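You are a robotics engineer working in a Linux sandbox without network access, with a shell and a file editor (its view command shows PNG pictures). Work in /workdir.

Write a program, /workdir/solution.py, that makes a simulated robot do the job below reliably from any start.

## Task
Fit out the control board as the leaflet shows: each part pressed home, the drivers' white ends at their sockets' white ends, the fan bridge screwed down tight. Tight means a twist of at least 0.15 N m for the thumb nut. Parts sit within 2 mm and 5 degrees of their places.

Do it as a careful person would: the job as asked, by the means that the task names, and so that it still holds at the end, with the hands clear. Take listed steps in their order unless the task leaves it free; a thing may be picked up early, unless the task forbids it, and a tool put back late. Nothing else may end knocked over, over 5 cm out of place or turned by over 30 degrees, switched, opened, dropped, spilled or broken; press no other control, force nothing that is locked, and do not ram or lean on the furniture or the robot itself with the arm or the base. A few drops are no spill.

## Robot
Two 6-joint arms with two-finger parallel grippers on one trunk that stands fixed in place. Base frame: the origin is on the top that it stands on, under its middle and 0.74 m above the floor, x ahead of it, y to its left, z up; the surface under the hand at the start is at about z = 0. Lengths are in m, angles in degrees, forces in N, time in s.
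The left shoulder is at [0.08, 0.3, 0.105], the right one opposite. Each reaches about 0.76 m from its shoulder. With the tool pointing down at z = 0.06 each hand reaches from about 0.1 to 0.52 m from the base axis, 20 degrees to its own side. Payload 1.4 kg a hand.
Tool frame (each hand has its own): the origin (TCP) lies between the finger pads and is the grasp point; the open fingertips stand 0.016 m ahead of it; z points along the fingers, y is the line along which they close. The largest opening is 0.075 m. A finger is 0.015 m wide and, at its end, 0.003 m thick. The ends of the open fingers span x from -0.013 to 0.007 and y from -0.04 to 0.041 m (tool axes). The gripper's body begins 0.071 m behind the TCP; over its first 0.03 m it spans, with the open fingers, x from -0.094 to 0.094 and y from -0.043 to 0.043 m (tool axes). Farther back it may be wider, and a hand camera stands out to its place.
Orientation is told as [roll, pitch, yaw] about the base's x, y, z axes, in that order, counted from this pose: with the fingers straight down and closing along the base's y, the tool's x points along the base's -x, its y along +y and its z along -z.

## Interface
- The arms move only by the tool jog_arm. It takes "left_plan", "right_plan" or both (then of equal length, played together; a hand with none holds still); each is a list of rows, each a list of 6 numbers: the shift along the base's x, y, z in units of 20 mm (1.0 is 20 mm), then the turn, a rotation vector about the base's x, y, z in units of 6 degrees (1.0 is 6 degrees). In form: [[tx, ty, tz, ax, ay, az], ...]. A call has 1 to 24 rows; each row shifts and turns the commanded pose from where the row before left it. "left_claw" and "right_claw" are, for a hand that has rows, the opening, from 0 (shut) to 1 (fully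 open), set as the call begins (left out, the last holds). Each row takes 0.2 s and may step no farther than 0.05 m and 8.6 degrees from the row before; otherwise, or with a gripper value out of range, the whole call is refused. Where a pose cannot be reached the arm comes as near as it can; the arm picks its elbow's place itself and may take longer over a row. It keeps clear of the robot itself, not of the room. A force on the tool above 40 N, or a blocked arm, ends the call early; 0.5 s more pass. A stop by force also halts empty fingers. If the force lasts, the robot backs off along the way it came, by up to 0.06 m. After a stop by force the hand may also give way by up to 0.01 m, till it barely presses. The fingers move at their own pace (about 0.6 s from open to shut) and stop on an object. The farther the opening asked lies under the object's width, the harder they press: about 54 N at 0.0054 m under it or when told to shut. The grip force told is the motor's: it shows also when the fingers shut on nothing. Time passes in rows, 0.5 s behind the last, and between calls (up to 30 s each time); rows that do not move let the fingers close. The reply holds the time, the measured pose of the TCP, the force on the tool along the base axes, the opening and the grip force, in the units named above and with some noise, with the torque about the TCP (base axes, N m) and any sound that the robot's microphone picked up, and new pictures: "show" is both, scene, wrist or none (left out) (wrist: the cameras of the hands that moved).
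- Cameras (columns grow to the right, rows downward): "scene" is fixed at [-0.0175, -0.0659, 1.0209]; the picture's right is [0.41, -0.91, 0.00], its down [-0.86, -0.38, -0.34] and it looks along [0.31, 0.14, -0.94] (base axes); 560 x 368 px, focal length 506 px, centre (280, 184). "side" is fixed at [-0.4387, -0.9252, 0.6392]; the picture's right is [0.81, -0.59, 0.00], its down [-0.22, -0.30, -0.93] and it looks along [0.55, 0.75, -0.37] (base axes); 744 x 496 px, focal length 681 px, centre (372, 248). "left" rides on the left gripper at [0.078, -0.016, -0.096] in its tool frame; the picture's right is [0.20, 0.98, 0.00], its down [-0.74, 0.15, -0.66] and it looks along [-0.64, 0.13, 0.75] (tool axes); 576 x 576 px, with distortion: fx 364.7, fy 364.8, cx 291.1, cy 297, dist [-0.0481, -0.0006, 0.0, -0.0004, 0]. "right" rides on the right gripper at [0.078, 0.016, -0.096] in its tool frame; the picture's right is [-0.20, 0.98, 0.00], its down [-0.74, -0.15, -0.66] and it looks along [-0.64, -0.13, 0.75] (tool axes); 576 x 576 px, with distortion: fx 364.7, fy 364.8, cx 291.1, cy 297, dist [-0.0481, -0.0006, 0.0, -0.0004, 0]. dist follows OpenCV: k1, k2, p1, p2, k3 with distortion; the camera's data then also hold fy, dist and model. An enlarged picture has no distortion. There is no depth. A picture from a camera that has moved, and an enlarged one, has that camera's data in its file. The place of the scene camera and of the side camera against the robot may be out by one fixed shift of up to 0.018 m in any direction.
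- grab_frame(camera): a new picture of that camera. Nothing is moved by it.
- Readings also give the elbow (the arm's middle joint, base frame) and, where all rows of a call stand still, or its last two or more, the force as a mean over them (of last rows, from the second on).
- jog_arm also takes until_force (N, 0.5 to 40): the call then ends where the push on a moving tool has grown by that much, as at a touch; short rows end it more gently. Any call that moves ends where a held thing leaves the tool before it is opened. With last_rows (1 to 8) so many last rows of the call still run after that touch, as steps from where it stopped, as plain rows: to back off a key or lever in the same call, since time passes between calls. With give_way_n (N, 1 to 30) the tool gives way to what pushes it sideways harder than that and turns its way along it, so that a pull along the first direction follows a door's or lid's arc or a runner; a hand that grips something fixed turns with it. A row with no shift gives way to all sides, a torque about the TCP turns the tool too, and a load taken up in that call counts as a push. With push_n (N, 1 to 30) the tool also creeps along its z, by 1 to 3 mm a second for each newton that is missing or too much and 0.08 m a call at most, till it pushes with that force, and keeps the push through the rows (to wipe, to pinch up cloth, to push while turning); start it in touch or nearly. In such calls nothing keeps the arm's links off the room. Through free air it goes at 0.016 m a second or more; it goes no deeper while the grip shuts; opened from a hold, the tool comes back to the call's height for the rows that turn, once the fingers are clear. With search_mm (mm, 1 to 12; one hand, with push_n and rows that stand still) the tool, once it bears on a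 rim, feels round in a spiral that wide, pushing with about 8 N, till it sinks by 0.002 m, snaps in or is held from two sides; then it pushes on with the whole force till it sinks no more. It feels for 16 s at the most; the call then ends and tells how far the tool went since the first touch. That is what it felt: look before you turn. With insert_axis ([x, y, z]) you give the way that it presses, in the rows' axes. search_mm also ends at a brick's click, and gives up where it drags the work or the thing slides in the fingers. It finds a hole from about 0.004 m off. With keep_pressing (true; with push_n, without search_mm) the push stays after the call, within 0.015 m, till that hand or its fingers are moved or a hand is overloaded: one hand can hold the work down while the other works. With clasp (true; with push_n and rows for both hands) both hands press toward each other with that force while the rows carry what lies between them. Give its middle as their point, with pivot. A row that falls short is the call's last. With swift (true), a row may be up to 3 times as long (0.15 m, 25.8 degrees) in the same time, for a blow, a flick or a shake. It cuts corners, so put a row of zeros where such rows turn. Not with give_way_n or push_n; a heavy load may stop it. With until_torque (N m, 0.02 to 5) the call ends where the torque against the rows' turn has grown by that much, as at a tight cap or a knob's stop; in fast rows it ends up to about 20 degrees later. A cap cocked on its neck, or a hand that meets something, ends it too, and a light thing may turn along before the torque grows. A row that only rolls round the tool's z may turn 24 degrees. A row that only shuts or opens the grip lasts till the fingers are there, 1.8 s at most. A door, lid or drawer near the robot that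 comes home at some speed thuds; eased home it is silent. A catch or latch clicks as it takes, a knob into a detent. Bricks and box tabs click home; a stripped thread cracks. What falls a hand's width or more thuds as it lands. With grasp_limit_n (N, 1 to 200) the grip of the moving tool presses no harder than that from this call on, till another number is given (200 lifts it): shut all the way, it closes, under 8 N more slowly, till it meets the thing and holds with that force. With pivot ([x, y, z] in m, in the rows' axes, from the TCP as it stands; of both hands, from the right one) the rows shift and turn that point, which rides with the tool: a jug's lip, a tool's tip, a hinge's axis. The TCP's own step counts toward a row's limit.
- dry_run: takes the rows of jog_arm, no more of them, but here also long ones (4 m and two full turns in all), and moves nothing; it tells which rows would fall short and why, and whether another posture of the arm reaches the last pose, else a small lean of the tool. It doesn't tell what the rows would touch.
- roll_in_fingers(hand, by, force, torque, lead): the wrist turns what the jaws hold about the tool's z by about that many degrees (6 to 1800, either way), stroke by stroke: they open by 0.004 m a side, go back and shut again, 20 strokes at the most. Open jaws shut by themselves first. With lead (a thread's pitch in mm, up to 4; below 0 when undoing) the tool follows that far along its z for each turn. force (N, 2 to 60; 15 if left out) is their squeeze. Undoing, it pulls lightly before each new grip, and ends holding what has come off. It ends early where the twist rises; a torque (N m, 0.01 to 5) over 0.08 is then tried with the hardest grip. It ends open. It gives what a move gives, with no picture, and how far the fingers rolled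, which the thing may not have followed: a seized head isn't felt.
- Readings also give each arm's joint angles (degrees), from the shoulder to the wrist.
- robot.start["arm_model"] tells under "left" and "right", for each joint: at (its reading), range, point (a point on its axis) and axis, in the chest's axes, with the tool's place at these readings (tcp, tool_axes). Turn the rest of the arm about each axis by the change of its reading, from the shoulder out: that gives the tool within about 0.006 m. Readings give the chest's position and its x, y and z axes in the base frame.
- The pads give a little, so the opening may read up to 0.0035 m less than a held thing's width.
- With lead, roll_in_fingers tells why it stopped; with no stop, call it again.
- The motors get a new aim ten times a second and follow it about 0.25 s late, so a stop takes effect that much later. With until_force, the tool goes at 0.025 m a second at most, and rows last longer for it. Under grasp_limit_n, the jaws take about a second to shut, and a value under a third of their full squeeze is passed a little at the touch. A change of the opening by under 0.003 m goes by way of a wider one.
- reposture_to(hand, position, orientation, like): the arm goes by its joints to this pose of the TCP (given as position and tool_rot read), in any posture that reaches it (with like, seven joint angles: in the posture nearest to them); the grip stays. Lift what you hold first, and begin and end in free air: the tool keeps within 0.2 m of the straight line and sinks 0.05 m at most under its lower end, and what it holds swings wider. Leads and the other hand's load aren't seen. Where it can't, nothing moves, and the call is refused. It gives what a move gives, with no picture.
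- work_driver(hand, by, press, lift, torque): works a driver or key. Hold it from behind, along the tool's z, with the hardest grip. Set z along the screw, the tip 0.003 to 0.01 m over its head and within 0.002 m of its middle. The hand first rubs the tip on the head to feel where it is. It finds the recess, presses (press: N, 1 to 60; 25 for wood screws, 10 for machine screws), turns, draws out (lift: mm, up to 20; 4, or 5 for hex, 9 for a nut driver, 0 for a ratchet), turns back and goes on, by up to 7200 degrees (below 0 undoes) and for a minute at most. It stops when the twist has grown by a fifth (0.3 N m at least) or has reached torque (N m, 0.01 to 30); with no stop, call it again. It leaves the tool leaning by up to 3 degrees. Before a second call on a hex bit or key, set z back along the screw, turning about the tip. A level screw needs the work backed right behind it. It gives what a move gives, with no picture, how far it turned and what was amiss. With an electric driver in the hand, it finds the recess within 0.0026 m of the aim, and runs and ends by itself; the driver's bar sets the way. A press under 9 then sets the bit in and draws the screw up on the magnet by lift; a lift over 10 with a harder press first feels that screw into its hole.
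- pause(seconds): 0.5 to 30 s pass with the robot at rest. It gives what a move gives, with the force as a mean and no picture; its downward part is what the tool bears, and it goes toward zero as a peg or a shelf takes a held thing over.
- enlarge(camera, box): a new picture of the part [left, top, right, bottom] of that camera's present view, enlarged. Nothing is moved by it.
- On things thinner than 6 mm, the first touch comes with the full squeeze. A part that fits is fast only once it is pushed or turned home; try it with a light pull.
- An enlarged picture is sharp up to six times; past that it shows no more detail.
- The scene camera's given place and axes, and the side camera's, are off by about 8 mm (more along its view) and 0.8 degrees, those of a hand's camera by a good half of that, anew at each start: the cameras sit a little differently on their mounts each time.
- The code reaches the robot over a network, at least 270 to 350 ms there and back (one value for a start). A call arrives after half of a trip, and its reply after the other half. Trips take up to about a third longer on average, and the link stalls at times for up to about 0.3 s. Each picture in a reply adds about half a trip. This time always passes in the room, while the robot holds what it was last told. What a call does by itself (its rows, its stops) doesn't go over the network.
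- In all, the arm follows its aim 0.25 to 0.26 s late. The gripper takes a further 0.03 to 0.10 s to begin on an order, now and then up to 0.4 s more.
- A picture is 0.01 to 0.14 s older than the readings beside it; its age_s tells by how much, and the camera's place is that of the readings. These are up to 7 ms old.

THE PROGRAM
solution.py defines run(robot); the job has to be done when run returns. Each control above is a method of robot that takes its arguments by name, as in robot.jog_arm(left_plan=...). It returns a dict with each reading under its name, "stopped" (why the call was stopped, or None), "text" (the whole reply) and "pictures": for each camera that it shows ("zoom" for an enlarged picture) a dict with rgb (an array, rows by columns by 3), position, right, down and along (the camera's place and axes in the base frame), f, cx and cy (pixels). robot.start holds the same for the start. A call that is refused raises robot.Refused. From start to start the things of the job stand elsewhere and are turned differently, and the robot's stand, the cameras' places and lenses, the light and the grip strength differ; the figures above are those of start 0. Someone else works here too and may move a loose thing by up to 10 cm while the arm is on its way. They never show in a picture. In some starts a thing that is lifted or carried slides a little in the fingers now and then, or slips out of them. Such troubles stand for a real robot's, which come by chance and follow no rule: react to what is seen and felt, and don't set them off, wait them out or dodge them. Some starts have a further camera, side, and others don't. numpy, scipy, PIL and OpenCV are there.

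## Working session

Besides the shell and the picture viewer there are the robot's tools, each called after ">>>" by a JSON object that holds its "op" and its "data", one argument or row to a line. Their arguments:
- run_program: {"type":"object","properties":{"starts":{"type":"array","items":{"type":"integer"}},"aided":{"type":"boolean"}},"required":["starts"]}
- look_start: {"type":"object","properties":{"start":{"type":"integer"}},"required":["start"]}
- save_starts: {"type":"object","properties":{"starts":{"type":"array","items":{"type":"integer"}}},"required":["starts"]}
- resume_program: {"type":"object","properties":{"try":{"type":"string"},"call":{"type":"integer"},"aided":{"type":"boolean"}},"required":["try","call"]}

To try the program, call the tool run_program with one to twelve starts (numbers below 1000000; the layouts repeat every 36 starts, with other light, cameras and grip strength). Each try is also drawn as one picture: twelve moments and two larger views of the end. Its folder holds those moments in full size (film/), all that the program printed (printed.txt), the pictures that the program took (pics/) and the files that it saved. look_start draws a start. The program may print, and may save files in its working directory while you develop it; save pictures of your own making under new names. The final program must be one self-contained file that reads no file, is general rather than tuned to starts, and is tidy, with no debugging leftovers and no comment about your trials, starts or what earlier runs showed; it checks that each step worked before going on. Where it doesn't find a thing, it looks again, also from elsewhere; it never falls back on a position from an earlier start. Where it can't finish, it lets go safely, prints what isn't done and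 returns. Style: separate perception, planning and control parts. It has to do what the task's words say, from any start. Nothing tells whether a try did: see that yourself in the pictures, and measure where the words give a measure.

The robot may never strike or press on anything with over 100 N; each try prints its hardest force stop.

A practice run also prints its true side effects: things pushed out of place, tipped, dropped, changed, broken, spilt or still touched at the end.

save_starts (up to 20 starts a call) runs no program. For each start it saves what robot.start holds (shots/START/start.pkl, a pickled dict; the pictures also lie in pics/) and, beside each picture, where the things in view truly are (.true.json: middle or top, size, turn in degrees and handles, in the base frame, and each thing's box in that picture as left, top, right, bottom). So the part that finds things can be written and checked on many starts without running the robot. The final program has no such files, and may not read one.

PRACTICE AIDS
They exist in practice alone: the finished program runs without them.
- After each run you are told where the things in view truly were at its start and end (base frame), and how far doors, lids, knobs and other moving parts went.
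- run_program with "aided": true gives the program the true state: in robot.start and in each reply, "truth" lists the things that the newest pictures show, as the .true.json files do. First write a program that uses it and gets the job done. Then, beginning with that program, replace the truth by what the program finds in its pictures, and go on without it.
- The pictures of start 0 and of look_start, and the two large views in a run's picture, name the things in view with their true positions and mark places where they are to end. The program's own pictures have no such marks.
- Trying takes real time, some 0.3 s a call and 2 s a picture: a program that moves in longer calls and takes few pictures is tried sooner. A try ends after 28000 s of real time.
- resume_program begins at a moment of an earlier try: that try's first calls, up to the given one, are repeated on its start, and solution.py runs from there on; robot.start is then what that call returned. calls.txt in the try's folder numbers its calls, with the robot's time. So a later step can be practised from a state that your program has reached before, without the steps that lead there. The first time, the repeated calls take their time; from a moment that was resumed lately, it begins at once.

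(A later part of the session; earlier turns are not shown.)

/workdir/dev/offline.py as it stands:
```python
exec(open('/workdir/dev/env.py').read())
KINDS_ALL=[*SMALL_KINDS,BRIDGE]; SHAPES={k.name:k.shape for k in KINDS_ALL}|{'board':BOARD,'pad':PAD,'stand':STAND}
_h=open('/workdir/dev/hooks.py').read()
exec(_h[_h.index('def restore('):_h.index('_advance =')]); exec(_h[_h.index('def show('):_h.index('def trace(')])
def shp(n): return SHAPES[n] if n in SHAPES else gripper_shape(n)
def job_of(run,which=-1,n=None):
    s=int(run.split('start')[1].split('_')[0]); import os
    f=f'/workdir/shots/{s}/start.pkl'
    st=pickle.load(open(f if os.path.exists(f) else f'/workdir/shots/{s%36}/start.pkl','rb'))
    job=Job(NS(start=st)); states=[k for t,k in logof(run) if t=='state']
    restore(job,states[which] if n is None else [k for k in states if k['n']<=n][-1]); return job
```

```bash
cd /workdir && cat src/70_eyes.py; cat dev/t94.py; cat dev/hooks.py | head -120
```

```text
# ======================================================================================
# Looking: taking the hands' cameras to where they see what is needed
# ======================================================================================

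class Eyes:
    """Keeps the knowledge of the arms and of the bench up to date."""

    def __init__(self, trunk):
        self.trunk, self.bench = trunk, trunk.bench
        self.calibration = Calibration([arm.model for arm in trunk.arms])

    # The arms and the board

    def calibrate(self):
        for arm, fingers in [(arm, arm.view()) for arm in self.trunk.arms]:
            seen, tried = 0, []
            while seen < 9 and len(tried) < 18:
                with suppress(Setback):
                    seen += self.sight_board(arm, seen, tried)
            if seen < 5:
                raise Setback("the board was not found")
            fingers.camera = arm.model.mount
            fit = fit_shape(fingers, gripper_shape(round(arm.gap)), np.eye(4), belief(2.5, 0.5), reach=4)
            if fit.support > 0.4 and np.linalg.norm(fit.pose[:3, 3]) < 2.5:
                self.calibration.add_mount(arm.model, fit)

    def sight_board(self, arm, seen, tried):
        """Looks at the board from where that teaches most; tells whether it was seen."""
        calibration, model = self.calibration, arm.model
        tried.append(arm.q + 360)
        ahead = pose((350, 70 * (0, 0, 1, -1)[len(tried) % 4], BOARD_HEIGHT))
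        expected = ahead if calibration.board is None else calibration.board
        distances = (340,) if seen == 0 else (260, 340) if seen < 3 else (190, 260, 340)
        tools, sights = arm.reach.viewpoints(expected[:3, 3], distances, self.trunk.boxes(arm), 40 if seen < 3 else 20)
        options = [(q, sight) for q, sight in zip(model.rough_joints(tools), sights) if np.abs(q - tried).max(1).min() > 15]

        def worth(option):
            q, sight = option
            far = np.abs(q - arm.q).max()
            if seen == 0:
                return -200 * sight[2] - 0.2 * far
            return np.linalg.slogdet(calibration.doubt(model, q))[1] - (far / (25 * seen + 10)) ** 2

        if not options:
            return False
        tried[-1] = max(options[::len(options) // 250 + 1], key=worth)[0]
        self.trunk.travel(arm, tried[-1])
        doubt = 99 if calibration.board is None else 2.5 * np.sqrt(np.trace(calibration.doubt(model, arm.q)[:3, :3]))
        view = arm.view(expected[:3, 3], 115 + 1.5 * doubt)
        guesses = [expected] * (calibration.board is not None) + board_by_colour(view, expected[:3, 3])
        fit = find_board(view, guesses, doubt, arm.blockers())
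        if fit:
            calibration.add_board(model, arm.q, arm.play, view.camera, fit)
            self.bench.fixtures[BOARD] = calibration.board
        return fit is not None

    # The whole bench

    def survey(self, near=None, kinds=(*SMALL_KINDS, BRIDGE)):
        """Looks over the bench, round a point first if one is given, till no part of these kinds is missing."""
        visited = []
        for sweep in range(3):
            interest = np.float32(WORK_AREA)
            if near is not None:
                interest *= 0.03 + np.exp(-0.5 * np.sum((CELLS - near[:2]) ** 2, axis=2) / 80 ** 2)
            charts = []
            for _ in range(14):
                with suppress(Setback):
                    arm = self.look_from_afar(interest, visited)
                    charts.append(self.chart(arm))
                    interest[grown(charts[-1].shown, -14)] = 0
                    self.find_large_things(charts)
                    self.find_small_parts(arm, charts[-1], thorough=near is not None or sweep > 0)
                    self.bench.terrain.take(charts, self.bench.outlines())
                unseen = np.sum((interest > 0) & ~self.bench.terrain.paper) / WORK_AREA.sum()
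                if not any(map(self.bench.missing, kinds)) and (near is not None or sweep or unseen < 0.1):
                    return
                if unseen < 0.015:
                    break

    def look_round(self, point):
        """Maps what has not been seen of the bench round a point; tells whether that freed any of it."""
        terrain, visited = self.bench.terrain, []
        near = grown(hull_of(point[None]), 140) & (CELLS[..., 0] < 600)
        unseen = near & ~terrain.shown & ~terrain.free
        interest = np.float32(unseen)
        for _ in range(3):
            if np.sum(interest) * CELL ** 2 > 600:
                with suppress(Setback):
                    arm = self.look_from_afar(interest, visited)
                    terrain.take([self.chart(arm)], self.bench.outlines())
                    interest[terrain.shown] = 0
        return np.sum(unseen & terrain.free) * CELL ** 2 > 300

    def chart(self, arm):
        body = [each.reach.limb_boxes(each.q, 32)[0] for each in self.trunk.arms] + self.trunk.body[:2]
        return Chart(arm.view(), arm.blockers(), box_blockers(body))

    def look_from_afar(self, interest, visited):
        """Takes a camera to where it sees most of what is of interest, not from where it has been."""
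        busy = [arm for arm in self.trunk.arms if not self.trunk.is_parked(arm)][-1:] or self.trunk.arms[:1]
        dense = cv2.GaussianBlur(interest[::5, ::5], (0, 0), 6, borderType=cv2.BORDER_CONSTANT)
        dense *= np.where(CELLS[::5, ::5, 1] * busy[0].reach.side > -30, 1.0, 0.2) * (interest[::5, ::5] > 0)
        target = np.r_[CELLS[::5, ::5][np.unravel_index(dense.argmax(), dense.shape)], 0]
        wanted = interest[::10, ::10] > 0
        points, weights = at_level(0)[::10, ::10][wanted], interest[::10, ::10][wanted]
        interest[grown(hull_of(target[None]), 20)] = 0
        arm = self.trunk.nearest(target)[0]
        tools, _ = arm.reach.viewpoints(np.minimum(target, (470, 999, 0)), (220, 250, 285, 320), self.trunk.boxes(arm), 14)
        if not len(tools):
            raise Setback("no place to look from")
        tools = tools[::len(tools) // 300 + 1]
        lens = {**arm.lens, "f": 0.93 * arm.lens["f"]}
        view = View(lens, arm.model.mount)
        clear, worth = clear_pixels(view, [(gripper_shape(FULL_OPENING), np.eye(4))]), []
        clear = cv2.erode(np.uint8(clear), np.ones((5, 5)), borderValue=0) > 0
        joints = arm.model.rough_joints(tools)
        for tool, q in zip(tools, joints):
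            view.camera = tool @ arm.model.mount
            again = sum(np.linalg.norm(view.camera[:3, 3] - eye) < 60 for eye in visited)
            worth.append((weights @ in_sight(view, clear, points) + 1e-3) / (1 + again) / (1 + np.abs(q - arm.q).max() / 400))
        visited.append((tools[np.argmax(worth)] @ arm.model.mount)[:3, 3])
        self.trunk.travel(arm, joints[np.argmax(worth)], FULL_OPENING)
        return arm

    def find_large_things(self, charts):
        for shape, material in ((PAD, "pink"), (STAND, "metal")):
            if shape not in self.bench.fixtures and (fit := find_flat(charts, shape, material)):
                self.bench.fixtures[shape] = pose((*fit.pose[:2, 3], 0), rot(EZ * heading_of(fit.pose)))
        if self.bench.missing(BRIDGE) and (fit := find_flat(charts, BRIDGE.shape, BRIDGE.colour)):
            self.bench.add(Part(BRIDGE, fit.pose, np.linalg.inv(fit.information)))

    def find_small_parts(self, arm, chart, thorough):
        """Takes an enlarged picture of each spot in a chart that may be a missing part."""
        bench, tried = self.bench, []
        for kind, cue in [(kind, kind.colour or "hole") for kind in SMALL_KINDS] + [(NUT, "gleam")] * thorough:
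            lookalikes = ("white", "metal") if cue == "gleam" else ("green", "brass")
            alike = [BOARD] if kind is PLUG and not thorough else [solid for solid in BOARD.solids if solid.material in lookalikes]
            while bench.missing(kind):
                known = [part.corners for part in bench.parts] + [apply(bench.board, each.corners) for each in alike]
                seeds = [seed for seed in chart.seeds(cue, known) if all(np.linalg.norm(seed - other) > 7 for other in tried)]
                if not seeds:
                    break
                tried.append(seeds[0])
                spot = chart.view.on_level(chart.view.pixels(seeds[0]), seeds[0][2] + bench.level_under(seeds[0]) / 2)
                view = arm.view(spot, 36)
                middle = sample(view.rgb, view.pixels(spot + np.mgrid[-9:10, -9:10, :1].T[0]))
                kinds = [k for k in SMALL_KINDS if k is kind or kind.colour and k.colour and likeness(middle, k.colour).mean() > 0.08]
                sightings = identify([(view, arm.blockers() + bench.blockers(spot))], kinds, spot)
                sightings = [each for each in sightings if all(np.linalg.norm(each.part.middle - p.middle) > 9 for p in bench.parts)]
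                if sightings and self.is_convincing(sightings[0]):
                    bench.ground(sightings[0].part)
                    bench.add(sightings[0].part)

    def is_convincing(self, sighting):
        """It takes more evidence for a part that isn't missed, and for a plug that may be just its socket."""
        part = sighting.part
        doubtful = not self.bench.missing(part.kind) or part.kind is PLUG and part.corners[:, 2].min() > BOARD_HEIGHT + 7
        return sighting.support > 0.55 and sighting.evidence > (150 if doubtful else 38)

    # One part

    def close_views(self, part):
        """Enlarged views (view, blockers) of a part from near by, each from another side."""
        centre, size = part.middle, part.kind.shape.reach
        for arm in self.trunk.nearest(centre):
            boxes = self.trunk.boxes(arm, [part]) + [box_between(pose(centre * (1, 1, 0)), (-size, -size, 0), (size, size, centre[2] + 20))]
            tools, sights = arm.reach.viewpoints(centre, (170, 200, 235, 280) if size < 40 else (220, 260, 300), boxes, 12)
            joints = arm.model.rough_joints(tools)
            cost = (np.degrees(np.arccos(-sights[:, 2])) / 12 - 2.7) ** 2 + np.linalg.norm(tools[:, :3, 3] - centre, axis=1) / 70
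            for _ in range(min(len(tools), 4)):
                k = np.argmin(cost + np.abs(joints - arm.q).max(1) / 40)
                cost = cost + 12 * np.maximum(sights @ sights[k] - 0.55, 0)
                with suppress(Setback):
                    self.trunk.travel(arm, joints[k], FULL_OPENING)
                    self.anchor(arm, centre)
                    yield arm.view(centre, size + 16), arm.blockers() + self.bench.blockers(centre, [part])

    def inspect(self, part):
        """Makes sure of a loose part's pose; if it is gone, it is forgotten and looked for."""
        views, best = [], None
        for sight in itertools.islice(self.close_views(part), 4):
            views.append(sight)
            if len(part.kind.rests) > 1:
                sightings = identify(views, [part.kind], part.middle, guess=part)
            else:
                sightings = [fit_in_views(views[::-1], part.kind, part.pose, 14)]
            best = sightings[0] if sightings[0].support > 0.5 else None
            if best is None:
                views = []
                if sightings[0].support < 0.25:
                    break
                continue
            shift, turn = np.linalg.norm(offset_from(part.kind, best.part.pose, part.pose).reshape(2, 3), axis=1)
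            if lead_of(sightings) > 30 and (len(views) > 1 or shift < 8 and turn < 10 and best.support > 0.65):
                break
        if best is None:
            self.lose(part, part.middle)
            raise Setback(f"the {part.kind.name} is not where it was")
        part.pose, part.covariance = best.part.pose, best.part.covariance
        self.bench.ground(part, flat=True)
        self.bench.terrain.take([], [part.corners])

    def lose(self, part, near):
        self.bench.parts = [other for other in self.bench.parts if other is not part]
        self.bench.last_seen[part.kind] = near

    def refit(self, arm, part):
        """Brings a part's pose up to date from where the arm stands; tells whether it was seen."""
        self.anchor(arm, part.middle)
        view = arm.view(part.middle, part.kind.shape.reach + 12)
        prior = np.linalg.inv(loosened(part.covariance, 1.2, 0.7))
        fit = track(view, part.kind, part.pose, prior, arm.blockers() + self.bench.blockers(part.middle, [part]))
        if fit.support > 0.5:
            part.pose, part.covariance = fit.pose, np.linalg.inv(fit.information)
        return fit.support > 0.5

    def measure_load(self, arm, view=None):
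        """Finds how the load sits in the fingers; tells whether it was seen."""
        kind, fresh = arm.load.kind, view is None
        view = copy(arm.view(apply(arm.carried, kind.shape.centre), kind.shape.reach + 8) if fresh else view)
        view.camera, hand = arm.model.mount, [(gripper_shape(round(arm.gap)), np.eye(4))]
        loose = belief((1.5, 2, 1.2), (1.5, 4, 3))
        fit = track(view, kind, arm.held, loose, hand, 6)
        if not fresh and np.all(np.abs(difference(fit.pose, arm.held)) < (0.8, 0.5, 0.8, 1.5, 2.5, 1.5)):
            fit = fit_shape(view, kind.shape, fit.pose, belief((0.5, 0.2, 0.5), (0.5, 1.5, 0.5)), 1.0, hand, expected=arm.held)
        if fit.support > 0.4:
            arm.held = fit.pose
        return fit.support > 0.4

    def register(self, arm, point, radius):
        """Trims the arm's pose by a view of the board, or the bridge on it, and measures any load; gives the view."""
        view = arm.view(point, radius)
        if arm.load and not (self.measure_load(arm, view) or self.measure_load(arm)):
            raise Setback(f"the {arm.load.kind.name} can't be made out in the fingers")
        bridges = [(BRIDGE.shape, part.pose) for part in self.bench.parts if part.home and part.kind is BRIDGE]
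        for shape, where in [(BOARD, self.bench.board), *bridges]:
            blockers = arm.blockers() + self.bench.blockers(point, [arm.load, shape])
            fit = fit_shape(view, shape, where, belief(1.5, 0.3), 3.0, blockers)
            if fit.support < 0.6:
                fit = max(fit, fit_shape(view, shape, where, belief(3, 0.5), 7.0, blockers), key=lambda each: each.evidence)
            if fit.support > 0.45 and fit.points > 40:
                arm.trim = where @ inv(fit.pose) @ arm.trim
                view.camera = arm.tool @ arm.model.mount
                return view
        raise Setback("the board can't be made out")

    def anchor(self, arm, point):
        """At a point near the board, trims the arm's pose by the board if that is in sight."""
        local = apply(inv(self.bench.board), point)
        if np.all(np.abs(local[:2]) < (135, 100)):
            with suppress(Setback):
                self.register(arm, apply(self.bench.board, np.clip(local, (-80, -45, 0), (80, 50, 0))), 60)

    def check_seat(self, arm, part, seat):
        """Sees how a part sits in its place: its offset (shift, turn), or None if it isn't there."""
        kind = part.kind
        view = self.register(arm, seat[:3, 3], kind.shape.reach + 25)
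        blockers = arm.blockers() + self.bench.blockers(seat[:3, 3], [part])
        fit = find_in_seat(view, kind, seat, blockers)
        if fit.support < 0.5:
            return None
        part.pose, part.covariance = fit.pose, np.linalg.inv(fit.information)
        return offset_from(kind, fit.pose, seat)
exec(open('/workdir/dev/offline.py').read())
run,side,a,b=sys.argv[1],sys.argv[2],int(sys.argv[3]),int(sys.argv[4])
job=job_of(run,n=a); arm=job.trunk.arms[side=='right']; n0=[k['n'] for t,k in logof(run) if t=='state' and k['n']<=a][-1]
print('lead',arm.lead, 'range',arm.kinematics.range.T)
cmd=arm.command; q=arm.q
for t,k in logof(run):
    if t=='call' and n0<k['n']<=b and side+'_plan' in k['args'] and k['name']=='jog_arm':
        aims=[]
        for row in k['args'][side+'_plan']: cmd=nudged(cmd,np.array(row)*arm.ROW); aims.append(arm.kinematics.joints(cmd))
        q1=arm.kinematics.joints(arm.told_tool(k['reply']))
        if k['n']>=a: print(k['n'],len(aims),'q',np.round(q1),'want',aims[-1]-q,'got',q1-q,'lead',aims[-2]-aims[-1])
        q=q1


# ---- development hooks ----
import pickle, time, sys, traceback, functools, collections
np.set_printoptions(precision=2, suppress=True, linewidth=200)
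_logf = open('log.pkl', 'wb')
def log(tag, **k):
    pickle.dump((tag, k), _logf); _logf.flush()
def pack(view):
    return dict(png=cv2.imencode('.jpg', np.uint8(np.clip(view.rgb, 0, 255)), [cv2.IMWRITE_JPEG_QUALITY, 96, cv2.IMWRITE_JPEG_SAMPLING_FACTOR, cv2.IMWRITE_JPEG_SAMPLING_FACTOR_444])[1], f=view.f, cx=view.centre[0] + .5, cy=view.centre[1] + .5, camera=view.camera.copy())
G = collections.namedtuple('G', '')  # placeholder
class TimeUp(Exception): pass
class State: cap = 3000; over = 0; spy = None; job = None; depth = 0; shots = 0
class Spy:
    def __init__(s, robot):
        s.r = robot; s.start = robot.start; s.Refused = robot.Refused; s.n = 0; s.t0 = time.time(); s.clock = 0; s.last = robot.start; State.spy = s
    def __getattr__(s, name):
        if name.startswith('__'): raise AttributeError(name)
        def call(**k):
            s.n += 1
            if s.clock > State.cap:
                State.over += 1
                if State.over == 1 or State.over > 40: raise TimeUp()
            r = getattr(s.r, name)(**k); s.clock = r.get('clock') or s.clock
            if 'left_position' in r: s.last = r
            extra = [l for l in r.get('text', '').split('\n') if l and not l.startswith(('left_', 'right_', 'chest', 'clock', 'left joints', 'right joints', 'stops so far')) and 'times; it has' not in l]
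            if extra: dbg('[%s]' % name, ' | '.join(extra)[:500])
            log('call', n=s.n, name=name, args=k, reply={a: b for a, b in r.items() if a not in ('pictures', 'text')})
            return r
        return call
_out = open('debug.txt', 'w', buffering=1)
_print = print
def dbg(*a): _print('%4d %4.0f' % (State.spy.n, State.spy.clock) if State.spy else '', ' ' * State.depth, *a, file=_out)
def print(*a): dbg('PRINT', *a); (_print(*a) if State.depth == 0 else None)
KINDS_ALL = [*SMALL_KINDS, BRIDGE]
NAMES = {id(k.shape): k.name for k in KINDS_ALL}; NAMES[id(BOARD)] = 'board'; NAMES[id(PAD)] = 'pad'; NAMES[id(STAND)] = 'stand'
for _g in range(-2, 80): NAMES[id(gripper_shape(_g))] = _g
SHAPES = {k.name: k.shape for k in KINDS_ALL} | {'board': BOARD, 'pad': PAD, 'stand': STAND}
def pb(blockers): return [(NAMES[id(s)], w) for s, w in blockers if id(s) in NAMES]
def show(v):
    if isinstance(v, Part): return '%s@%s up%s' % (v.kind.name, np.round(v.middle), np.round(v.pose[2, :3], 1))
    if isinstance(v, Arm): return v.side
    if isinstance(v, Kind): return v.name
    if isinstance(v, Move):
        lean = lambda T: round(float(np.degrees(np.arccos(np.clip(-(T @ v.grasp)[2, 2], -1, 1))) * np.sign((T @ v.grasp)[2, 0] + 1e-9)))
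        return ('Rough' if v.rough else '') + 'Move(%.1f %s w%.0f+%.0f lean %d>%d %s up%s org%s)' % (v.cost, 'LR'[v.arm], v.width, v.spare, lean(v.source), lean(v.target), 'final' if v.final else np.round(v.target[:2, 3]), np.round(v.target[2, :3]), np.round(inv(v.grasp)[:3, 3], 1))
    if isinstance(v, np.ndarray): return str(np.round(v[:3, 3], 1)) if v.shape == (4, 4) else str(np.round(v, 2)) if v.size < 8 else ''
    if isinstance(v, (tuple, list)): return '(' + ' '.join(show(x) for x in v[:3]) + ')'
    if isinstance(v, (float, np.floating)): return '%.2f' % v
    return str(v) if isinstance(v, (str, int, bool, np.bool_, type(None))) else ''
def trace(cls, name, after=None, enter=False):
    f = getattr(cls, name)
    @functools.wraps(f)
    def g(self, *a, **k):
        head = name + ' ' + ' '.join(show(x) for x in a)
        if enter: dbg('>', head)
        State.depth += 1; t = time.process_time()
        try: r = f(self, *a, **k)
        except Setback as e:
            State.depth -= 1
            if not getattr(e, 'told', 0): e.told = 1; dbg('SETBACK in', head, ':', e)
            raise
        State.depth -= 1; t = time.process_time() - t
        extra = after(self, r, *a, **k) if after else ''
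        if extra is not None and not (enter and r is None and not extra): dbg(name if enter else head, '->', show(r), extra, '(cpu %.0f)' % t if t > 4 and not enter else '')
        return r
    setattr(cls, name, g)
def keep(tag, view, shape, where, blockers, **k):
    State.shots += 1
    log('fit', n=State.shots, call=State.spy.n, caller=tag, view=pack(view), pose=where, blockers=pb(blockers), shape=NAMES.get(id(shape)), **k); return '#%d' % State.shots
_track, _identify, _fit_shape, _Chart = track, identify, fit_shape, Chart
def track(view, kind, expected, prior, blockers, *a):
    fit = _track(view, kind, expected, prior, blockers, *a); c = sys._getframe(1).f_code.co_name
    if c == 'fit_in_views' and sys._getframe(2).f_code.co_name != 'inspect': return fit
    dbg(c, keep(c, view, kind.shape, fit.pose, blockers, start=expected, prior=prior), np.round(difference(fit.pose, expected), 1), 'sup %.2f' % fit.support); return fit
def identify(views, kinds, centre, *a, **kw):
    r = _identify(views, kinds, centre, *a, **kw)
    if r:
        p = r[0].part; dbg('identify', keep('identify', views[-1][0], p.kind.shape, p.pose, views[-1][1], centre=centre, kinds=[k.name for k in kinds], nviews=len(views)), show(p), 'ev %.0f lead %.0f sup %.2f low %.1f' % (r[0].evidence, lead_of(r), r[0].support, p.corners[:, 2].min()))
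    return r
def fit_shape(view, shape, start, prior, reach=1.5, blockers=(), **k):
    fit = _fit_shape(view, shape, start, prior, reach, blockers, **k); f = sys._getframe(1); c = f.f_code.co_name
    if c == 'register':
        p = f.f_locals['point']; dbg(NAMES[id(shape)], keep(c, view, shape, fit.pose, blockers, start=start), np.round(apply(fit.pose @ inv(start), p) - p, 1), 'sup %.2f n %d' % (fit.support, fit.points))
    return fit
_find_in_seat = find_in_seat
def find_in_seat(view, kind, seat, blockers):
    fit = _find_in_seat(view, kind, seat, blockers); dbg('seat', keep('seat', view, kind.shape, fit.pose, blockers, start=seat), 'sup %.2f' % fit.support); return fit
class Chart(_Chart):
    def __init__(s, view, blockers, body):
        _Chart.__init__(s, view, blockers, body); dbg('chart', keep('chart', view, PAD, np.eye(4), blockers), np.round(view.camera[:3, 3]))
def _force(arm): return 'F%s gap %.1f' % (np.array(State.spy.last[arm.side + '_contact_force']), arm.gap)
def _rel(arm): return ('part-seat %s ' % np.round(offset_from(arm.load.kind, arm.carried, State.seatpose), 1) if arm.load and getattr(State, 'seatpose', None) is not None and np.linalg.norm(arm.carried[:3, 3] - State.seatpose[:3, 3]) < 25 else 'z %.1f ' % arm.tool[2, 3]) + _force(arm)
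def snapshot(job):
    b = job.bench; t = b.terrain
    return dict(n=State.spy.n, fixtures={NAMES[id(s)]: w for s, w in b.fixtures.items()}, parts=[(p.kind.name, p.pose, p.covariance, p.home) for p in b.parts], terrain=np.packbits([t.free, t.shown, t.paper]),
                arms=[dict(errors=a.model.errors, command=a.command, q=a.q, aim=a.aim, play=a.play, lead=a.lead, in_step=a.in_step, gap=a.gap) for a in job.trunk.arms], undone=list(job.undone))
def restore(job, d):
    b = job.bench; K = {k.name: k for k in KINDS_ALL}
    b.fixtures = {SHAPES[n]: w for n, w in d['fixtures'].items()}; b.parts = [Part(K[n], w, c, h) for n, w, c, h in d['parts']]
    b.terrain.free, b.terrain.shown, b.terrain.paper = np.unpackbits(d['terrain'])[:3 * NOWHERE.size].reshape(3, *NOWHERE.shape) > 0; b.terrain.update()
    for a, s in zip(job.trunk.arms, d['arms']):
        a.model.adopt(s["errors"]); a.command = s.get("command", a.kinematics.forward(s["aim"])); a.q, a.aim, a.play, a.lead, a.in_step, a.gap = (s[k] for k in ('q', 'aim', 'play', 'lead', 'in_step', 'gap'))
    job.undone = list(d['undone'])
_advance = Job.advance
def advance(self, part, seat):
    State.seatpose = seat; log('state', **snapshot(self)); return _advance(self, part, seat)
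Job.advance = advance
def _surveyed(self, r, *a):
    if State.job: log('state', **snapshot(State.job))
    return 'missing %s fixtures %s' % ([k.name for k in KINDS_ALL if self.bench.missing(k)], [NAMES[id(s)] for s in self.bench.fixtures])
trace(Eyes, 'calibrate'); trace(Eyes, 'survey', _surveyed, True); trace(Eyes, 'check_seat'); trace(Eyes, 'look_round')
trace(Trunk, 'move', lambda *a, **k: None); trace(Arm, 'jog', lambda *a, **k: None)
trace(Arm, 'lower', lambda s, r, *a: _rel(s)); trace(Arm, 'push', lambda s, r, *a: _rel(s))
trace(Hands, 'pick', lambda s, r, *a: _force(r), True); trace(Hands, 'reach_round', lambda s, r, p, m: 'err %s' % np.round(difference(r.tool, p.pose @ m.grasp), 1))
trace(Hands, 'set_down', None, True); trace(Hands, 'insert', None, True); trace(Hands, 'line_up', lambda s, r, arm, seat: _rel(arm) + ' q3 %.0f' % arm.q[2]); trace(Hands, 'press', None, True); trace(Hands, 'recover', None, True)
trace(Hands, 'screw_down', None, True); trace(Job, 'plan'); trace(Job, 'room_for', None, True); trace(Trunk, 'has_room', lambda s, r, side, t: None if r else str(np.round(s.arms[side].model.rough_joints(t)))); trace(Job, 'advance', None, True); trace(Job, 'fit', None, True)
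_init = Job.__init__
def __init__(self, robot): _init(self, robot); State.job = self
Job.__init__ = __init__
```

```bash
cd /workdir && for r in 028_start113 028_start99 025_start65; do echo == $r; grep -n "PRINT\|END" runs/$r/debug.txt | cut -c1-130 | head -12; done; grep -n -B32 "could not be lined up" runs/028_start99/debug.txt | head -60 | cut -c1-170
```

```text
== 028_start113
158: 237  526   PRINT driver FEED: the gold driver is no longer where it was; trying again
163: 242  541   PRINT driver FEED: the gold driver is not where it was; trying again
222: 323  683   PRINT driver FEED: the gold driver would not go in; trying again
282: 425  878   PRINT 15 A fuse: the blue fuse could not be lined up; trying again
336: 524 1056   PRINT 15 A fuse: the blue fuse could not be lined up; trying again
611: 812 1517   PRINT HEAD plug: there is no way to take the plug; trying again
704: 858 1550   PRINT HEAD plug: there is no way to take the plug; trying again
797: 904 1581   PRINT HEAD plug: there is no way to take the plug; trying again
890: 950 1616   PRINT HEAD plug: there is no way to take the plug; trying again
983: 996 1647   PRINT HEAD plug: there is no way to take the plug; trying again
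1076:1042 1680   PRINT HEAD plug: there is no way to take the plug; trying again
1169:1088 1711   PRINT HEAD plug: there is no way to take the plug; trying again
== 028_start99
227: 369  804   PRINT 15 A fuse: the blue fuse could not be lined up; trying again
259: 444  945   PRINT 15 A fuse: the blue fuse could not be lined up; trying again
291: 519 1086   PRINT 15 A fuse: the blue fuse could not be lined up; trying again
506: 820 1656   PRINT fan bridge: the fan bridge is not where it was; trying again
638:1042 2171   PRINT left nut: the thumb nut did not get tight; trying again
729:1194 2560  PRINT The board is fitted out.
730:1194 2560  END wall 3093 cpu 246
== 025_start65
175: 299  608   PRINT 15 A fuse: the blue fuse could not be lined up; trying again
207: 352  701   PRINT 15 A fuse: the blue fuse could not be lined up; trying again
283: 431  856   PRINT 10 A fuse: the right arm stopped early: out of reach; trying again
493: 696 1349   PRINT left nut: the thumb nut is not where it was; trying again
524: 743 1441   PRINT left nut: the thumb nut could not be lined up; trying again
677:1036 2207  PRINT The board is fitted out.
678:1036 2207  END wall 2771 cpu 271
194- 305  687     push 22 [372.63 -56.18  25.82] -> True part-seat [-0.  -1.5 -2.8 -1.3  0.3 -0.5] F[-1.8 -0.3 16.2] gap 14.0 
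195- 306  689    insert -> True  
196- 309  693     board #83 [ 0.1  0.2 -0.3] sup 0.83 n 1705
197- 309  693     seat #84 sup 0.86
198- 309  693    check_seat right gold driver@[373. -56.  28.] up[ 0. -0.  1.] [372.7 -55.4  24.1] -> [-0.32  0.06  0.06 -0.5  -0.54 -0.54]  
199- 309  693   advance -> True  
200- 309  693  fit -> True  
201- 309  693  > fit 15 A fuse blue fuse [313.9  -8.3  25.6]
202- 309  693   > advance blue fuse@[466.  50.   2.] up[-0.  1.  0.] [313.9  -8.3  25.6]
203- 312  702    identify #85 blue fuse@[466.  50.   3.] up[ 0.  -1.   0.1] ev 102 lead 60 sup 0.85 low 0.4
204- 312  702    plan blue fuse@[466.  50.   2.] up[-0.  -1.   0.1]  -> Move(16.5 L w19+11 lean -37>50 final up[0. 0. 1.] org[-3.7  0.  21. ])  (cpu 4)
205- 312  702    > pick blue fuse@[466.  50.   2.] up[-0.  -1.   0.1] Move(16.5 L w19+11 lean -37>50 final up[0. 0. 1.] org[-3.7  0.  21. ])
206- 314  711      refit #86 [-0.8 -0.3 -0.4  0.3 -0.1 -0.1] sup 0.90
207- 321  724      lower 12.15 -> None z 14.9 F[-4.1  3.3  2.2] gap 30.1 
208- 321  724     reach_round blue fuse@[466.  50.   2.] up[-0.  -1.   0.1] Move(16.5 L w19+11 lean -37>50 final up[0. 0. 1.] org[-3.7  0.  21. ]) -> left err [ 0.3  0.6 
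209- 324  728     measure_load #87 [ 1.3 -0.4 -1.3  0.2  0.1  0.1] sup 0.82
210- 324  728    pick -> left F[-3.1  1.5 -0.9] gap 17.8 
211- 324  728    > insert left [313.9  -8.3  25.6]
212- 327  738      measure_load #88 [ 0.6  0.  -0.8 -0.2  0.  -0.1] sup 0.80
213- 327  738      board #89 [-0.3 -0.7  0.2] sup 0.82 n 1544
214- 334  750      measure_load #90 [ 0.5 -0.  -0.7 -0.1  0.1 -0. ] sup 0.82
215- 334  750      board #91 [ 0.7  0.3 -0.4] sup 0.80 n 1632
216- 340  759      measure_load #92 [ 0.5  0.  -0.6 -0.2  0.1 -0.2] sup 0.81
217- 340  759      board #93 [-0.2 -0.4 -0.1] sup 0.81 n 1698
218- 346  768      measure_load #94 [ 0.4  0.  -0.6 -0.1  0.  -0.1] sup 0.83
219- 346  768      board #95 [ 0.3  0.7 -0.2] sup 0.80 n 1697
220- 352  777      measure_load #96 [ 0.3 -0.  -0.4 -0.1  0.  -0.1] sup 0.82
221- 352  777      board #97 [-0.2 -0.2 -0. ] sup 0.80 n 1718
222- 358  786      measure_load #98 [ 0.1  0.9 -0.6  0.4 -1.4  0.3] sup 0.80
223- 358  786      board #99 [-0.   0.  -0.3] sup 0.80 n 1666
224- 364  795      measure_load #100 [ 0.2  0.1 -0.3 -0.1 -0.  -0.1] sup 0.80
225- 364  795      board #101 [ 0.5  0.8 -0.1] sup 0.80 n 1711
226: 369  804     SETBACK in line_up left [313.9  -8.3  25.6] : the blue fuse could not be lined up
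227: 369  804   PRINT 15 A fuse: the blue fuse could not be lined up; trying again
228- 369  804   > recover 
229- 371  808    > set_down left
230- 374  816     measure_load #102 [ 0.9 -1.3 -1.3  0.7  0.5  0.5] sup 0.79
231- 379  825     lower 12.28 -> None z 14.9 F[-2.5  5.   3.4] gap 17.8 
232- 381  829   > advance blue fuse@[190. -31.   2.] up[ 0. -1.  0.] [313.9  -8.3  25.6]
233- 384  838    identify #103 blue fuse@[193. -38.   3.] up[0.  1.  0.1] ev 148 lead 61 sup 0.76 low 0.7
234- 386  847      [dry_run] every row is in reach
235- 387  847      [dry_run] every row is in reach
236- 387  847    plan blue fuse@[193. -38.   2.] up[-0.   1.   0.1]  -> Move(13.7 L w19+11 lean -47>40 final up[0. 0. 1.] org[-1.   0.  20.9])  
237- 387  847    > pick blue fuse@[193. -38.   2.] up[-0.   1.   0.1] Move(13.7 L w19+11 lean -47>40 final up[0. 0. 1.] org[-1.   0.  20.9])
238- 389  853      refit #104 [ 0.2  1.3 -0.4 -1.1 -0.1 -0.5] sup 0.91
239- 396  866      lower 10.87 -> None z 14.2 F[-3.1  6.7  4.1] gap 29.7 
240- 396  866     reach_round blue fuse@[193. -38.   2.] up[-0.   1.   0.1] Move(13.7 L w19+11 lean -47>40 final up[0. 0. 1.] org[-1.   0.  20.9]) -> left err [-1.1 -0.3 
241- 399  870     measure_load #105 [ 2.3 -2.7 -4.1  2.5 -1.8  1.5] sup 0.64
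242- 399  870    pick -> left F[-1.1  1.6  0.5] gap 17.8 
243- 399  870    > insert left [313.9  -8.3  25.6]
244- 402  878      measure_load #106 [ 0.5  0.3 -0.7  0.1 -0.2  0.1] sup 0.70
245- 402  878      board #107 [ 0.4 -0.4  0.1] sup 0.84 n 1419
246- 409  890      measure_load #108 [ 0.5  0.3 -0.4  0.   0.7  0.1] sup 0.64
247- 409  890      board #109 [-0.9 -0.4 -0.6] sup 0.83 n 1458
248- 415  899      measure_load #110 [ 0.2  0.4 -0.7 -0.1 -1.  -0.1] sup 0.77
249- 415  899      board #111 [ 0.9  0.4 -0.3] sup 0.84 n 1404
250- 421  908      measure_load #112 [ 0.2  0.5 -0.6 -0.1 -0.8 -0.1] sup 0.55
251- 421  908      board #113 [-1.2 -0.7  0.4] sup 0.84 n 1439
252- 427  918      measure_load #114 [ 0.2  0.5 -0.4 -0.1 -0.4  0. ] sup 0.79
253- 427  918      board #115 [-0.3 -0.3 -0.1] sup 0.84 n 1434
```

```bash
cd /workdir && cat dev/offline.py | head -70; python3 dev/t94.py 028_start99 left 325 369 | cut -c1-200
```

```text
exec(open('/workdir/dev/env.py').read())
KINDS_ALL=[*SMALL_KINDS,BRIDGE]; SHAPES={k.name:k.shape for k in KINDS_ALL}|{'board':BOARD,'pad':PAD,'stand':STAND}
_h=open('/workdir/dev/hooks.py').read()
exec(_h[_h.index('def restore('):_h.index('_advance =')]); exec(_h[_h.index('def show('):_h.index('def trace(')])
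def shp(n): return SHAPES[n] if n in SHAPES else gripper_shape(n)
def job_of(run,which=-1,n=None):
    s=int(run.split('start')[1].split('_')[0]); import os
    f=f'/workdir/shots/{s}/start.pkl'
    st=pickle.load(open(f if os.path.exists(f) else f'/workdir/shots/{s%36}/start.pkl','rb'))
    job=Job(NS(start=st)); states=[k for t,k in logof(run) if t=='state']
    restore(job,states[which] if n is None else [k for k in states if k['n']<=n][-1]); return job
lead {-1: array([-0.42, -0.91, -0.62, -0.32, -0.42, -0.27]), 1: array([0.39, 0.73, 0.62, 0.42, 0.56, 0.51])} range [[-148.  -88.    2.  -88.    2. -118.]
 [ 173.  118.  175.   88.  178.  118.]]
325 24 q [ 66.  14. 112.  30. 128. -76.] want [ 29.58  -9.32  13.09   9.59  24.53 -98.86] got [ 29.39  -8.71  12.75   9.69  23.85 -98.34] lead [-1.33  0.3  -0.86 -0.84 -1.09  4.48]
326 12 q [  76.   17.  122.   21.  137. -110.] want [  9.71   2.65  10.55  -9.23   8.34 -33.72] got [  9.69   2.9   10.42  -9.13   8.16 -33.85] lead [ 0.4   0.85  0.62 -0.4   0.49 -0.4 ]
328 8 q [  76.   19.  124.   18.  137. -110.] want [ 0.19  1.3   1.3  -3.35  0.26  0.25] got [ 0.28  1.57  1.41 -3.25  0.43  0.31] lead [ 0.4   0.86  0.6  -0.38  0.48  0.39]
329 4 q [  76.   18.  124.   18.  137. -110.] want [-0.02 -0.03  0.   -0.35  0.07 -0.27] got [-0.02 -0.06  0.11 -0.16 -0.08 -0.42] lead [ 0.01 -0.01 -0.02 -0.36 -0.01 -0.38]
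330 4 q [  76.   19.  124.   18.  137. -110.] want [-0.01 -0.04  0.01 -0.43  0.07  0.13] got [ 0.02  0.02 -0.03  0.03  0.01  0.03] lead [-0.   -0.   -0.02 -0.43 -0.   -0.01]
331 4 q [  76.   19.  124.   18.  137. -110.] want [-0.01 -0.05 -0.01 -0.43  0.07  0.14] got [-0.    0.07 -0.05  0.03  0.13  0.08] lead [ 0.    0.   -0.   -0.49 -0.    0.  ]
332 4 q [  76.   19.  124.   18.  137. -110.] want [-0.01 -0.04 -0.01 -0.46 -0.05  0.13] got [-0.   -0.02  0.03 -0.01 -0.   -0.01] lead [-0.01 -0.    0.01 -0.57 -0.5  -0.02]
333 4 q [  76.   19.  124.   18.  137. -110.] want [-0.02 -0.06  0.01 -0.52 -0.09  0.11] got [ 0.   -0.01  0.02 -0.05  0.    0.04] lead [ 0.    0.    0.   -0.57 -0.51  0.01]
335 4 q [  76.   19.  124.   18.  137. -110.] want [ 0.01  0.3   0.04 -0.83  0.3   0.12] got [ 0.02  0.15 -0.01 -0.08  0.23  0.03] lead [-0.    0.86 -0.02 -0.54  0.53 -0.01]
336 4 q [  76.   19.  124.   18.  137. -110.] want [-0.02  0.25 -0.01 -0.72  0.17  0.12] got [ 0.    0.01  0.03 -0.07  0.    0.04] lead [ 0.01  0.88  0.   -0.55  0.55  0.  ]
337 4 q [  76.   19.  124.   18.  138. -110.] want [-0.02  0.26 -0.   -0.68  0.2   0.12] got [ 0.23  0.41 -0.03 -0.18  0.8   0.14] lead [-0.    0.95 -0.   -0.56  0.58  0.  ]
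338 4 q [  76.   19.  124.   17.  139. -109.] want [-0.01  0.22  0.01 -0.74  0.14  0.39] got [ 0.25  0.34  0.09 -0.4   0.49  0.44] lead [ 0.    0.91 -0.01 -0.54  0.53  0.41]
339 4 q [  76.   19.  124.   17.  137. -109.] want [-0.57 -0.7  -0.02 -0.14 -1.45 -0.39] got [-0.45 -0.77  0.13  0.1  -1.27 -0.21] lead [-0.4  -0.89  0.   -0.   -0.48 -0.35]
341 4 q [  76.   19.  124.   17.  138. -109.] want [-0.06  0.38 -0.04 -0.71  0.33  0.05] got [ 0.14  0.29  0.   -0.18  0.54 -0.03] lead [ 0.    0.87 -0.01 -0.56  0.5  -0.  ]
342 4 q [  76.   19.  124.   17.  138. -109.] want [-0.04  0.34 -0.   -0.75  0.16  0.03] got [ 0.08  0.2  -0.06 -0.01  0.25  0.11] lead [ 0.01  0.9  -0.01 -0.54  0.48  0.01]
343 4 q [  76.   19.  124.   17.  138. -109.] want [-0.04  0.05  0.   -0.62  0.03  0.03] got [ 0.02 -0.04  0.09 -0.22 -0.03 -0.05] lead [-0.01 -0.01  0.   -0.56  0.48 -0.01]
344 4 q [  76.   19.  124.   17.  138. -109.] want [-0.03  0.04 -0.01 -0.5   0.1   0.04] got [-0.04 -0.03  0.02 -0.03 -0.01 -0.05] lead [-0.    0.01  0.   -0.58  0.51 -0.  ]
345 4 q [  76.   19.  124.   17.  138. -109.] want [-0.04  0.04  0.   -0.52  0.07  0.03] got [ 0.04  0.01 -0.03  0.05  0.01  0.05] lead [ 0.01  0.01 -0.01 -0.56  0.55  0.  ]
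347 4 q [  76.   20.  124.   17.  139. -109.] want [ 0.01  0.44  0.04 -0.67  0.57  0.06] got [ 0.3   0.64 -0.15 -0.11  1.04  0.22] lead [-0.01  0.92  0.01 -0.6   0.56  0.38]
348 4 q [  76.   19.  124.   17.  138. -109.] want [-0.54 -0.55 -0.01 -0.14 -1.39  0.  ] got [-0.28 -0.58  0.12  0.03 -1.03 -0.12] lead [-0.43 -0.85 -0.   -0.01 -0.5   0.01]
349 4 q [  76.   19.  124.   17.  138. -110.] want [-0.34  0.01  0.01 -0.19 -0.12 -0.62] got [-0.03  0.1  -0.08  0.23  0.08 -0.41] lead [-0.47 -0.01 -0.01  0.04 -0.   -0.34]
350 4 q [  76.   19.  124.   17.  138. -110.] want [-0.36 -0.    0.01 -0.17 -0.12 -0.69] got [-0.03  0.01 -0.07  0.24 -0.04 -0.51] lead [-0.51  0.   -0.02  0.02  0.01 -0.39]
351 4 q [  76.   19.  124.   17.  138. -110.] want [-0.35  0.01 -0.01 -0.42 -0.11  0.57] got [ 0.01 -0.05  0.09 -0.23 -0.06  0.57] lead [-0.55  0.    0.01 -0.59  0.    0.42]
353 4 q [  76.   19.  124.   17.  138. -109.] want [-0.18  0.4   0.01 -0.68  0.45  0.26] got [ 0.05  0.06  0.03 -0.12  0.15  0.31] lead [ 0.01  0.86  0.02 -0.59  0.57  0.44]
354 4 q [  76.   20.  124.   17.  139. -109.] want [-0.16  0.53 -0.01 -0.6   0.59 -0.05] got [ 0.11  0.2  -0.04 -0.04  0.35  0.11] lead [-0.    0.9   0.02 -0.58  0.61 -0.  ]
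355 4 q [  76.   20.  124.   17.  139. -109.] want [-0.16  0.51 -0.   -0.62  0.5  -0.05] got [ 0.13  0.26 -0.06 -0.01  0.45 -0.02] lead [ 0.    0.95  0.01 -0.56  0.66 -0.  ]
356 4 q [  76.   19.  124.   17.  138. -110.] want [-0.65 -0.47 -0.   -0.15 -1.36 -0.33] got [-0.45 -0.77  0.15 -0.02 -1.35 -0.61] lead [-0.55 -0.98  0.   -0.   -0.67 -0.44]
357 4 q [  76.   19.  124.   17.  138. -110.] want [-0.17  0.38 -0.01 -0.16  0.48 -0.62] got [ 0.1   0.26  0.05 -0.02  0.5  -0.54] lead [ 0.01  0.95  0.    0.01  0.69 -0.37]
359 4 q [  76.   20.  124.   17.  139. -109.] want [-0.14  0.76 -0.07 -0.55  0.69  1.26] got [ 0.11  0.29 -0.02 -0.24  0.45  0.92] lead [ 0.    0.93  0.   -0.55  0.67  0.42]
360 4 q [  76.   20.  124.   17.  139. -109.] want [-0.17  0.59 -0.01 -0.47  0.47  0.46] got [ 0.16  0.31 -0.08 -0.01  0.49  0.27] lead [ 0.01  1.01  0.01 -0.58  0.73  0.47]
361 4 q [  76.   20.  124.   17.  139. -110.] want [-0.17  0.22  0.01 -0.18  0.36 -0.57] got [-0.01 -0.05  0.01  0.11  0.02 -0.7 ] lead [ 0.01  0.01  0.    0.01  0.72 -0.47]
362 4 q [  76.   20.  124.   17.  139. -110.] want [-0.17  0.22 -0.   -0.17  0.38  0.08] got [ 0.09  0.04 -0.05  0.11  0.03  0.13] lead [ 0.    0.01  0.   -0.01  0.77 -0.01]
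363 4 q [  77.   20.  124.   16.  140. -109.] want [-0.17  0.72  0.   -0.71  0.69  1.05] got [ 0.18  0.48 -0.04 -0.4   0.8   1.1 ] lead [ 0.01  1.01  0.   -0.55  0.76  0.5 ]
365 4 q [  77.   21.  124.   16.  141. -108.] want [-0.19  0.82  0.02 -0.59  0.91  0.4 ] got [ 0.31  0.62  0.03 -0.43  1.23  0.27] lead [ 0.    1.03 -0.01 -0.57  0.73  0.44]
366 4 q [  77.   21.  124.   16.  141. -108.] want [-0.55  0.23 -0.02 -0.15 -0.53 -0.05] got [-0.03  0.02 -0.09  0.13 -0.11 -0.02] lead [-0.56 -0.01  0.02 -0.03 -0.68 -0.49]
367 4 q [  77.   21.  124.   16.  141. -108.] want [-0.54  0.22  0.01 -0.18 -0.61  0.43] got [-0.02 -0.   -0.11  0.16 -0.16  0.35] lead [-0.55 -0.01 -0.01  0.02 -0.72  0.49]
368 4 q [  77.   21.  124.   16.  141. -108.] want [-0.55  0.22  0.01 -0.17 -0.59  0.34] got [-0.02 -0.01 -0.02 -0.04 -0.05  0.37] lead [-0.54  0.01 -0.02  0.01 -0.76  0.51]
369 4 q [  77.   21.  124.   16.  141. -108.] want [-0.54  0.22  0.01 -0.17 -0.55  0.05] got [-0.   -0.06 -0.02  0.09 -0.09  0.08] lead [-0.56 -0.   -0.01  0.01 -0.76 -0.01]
```

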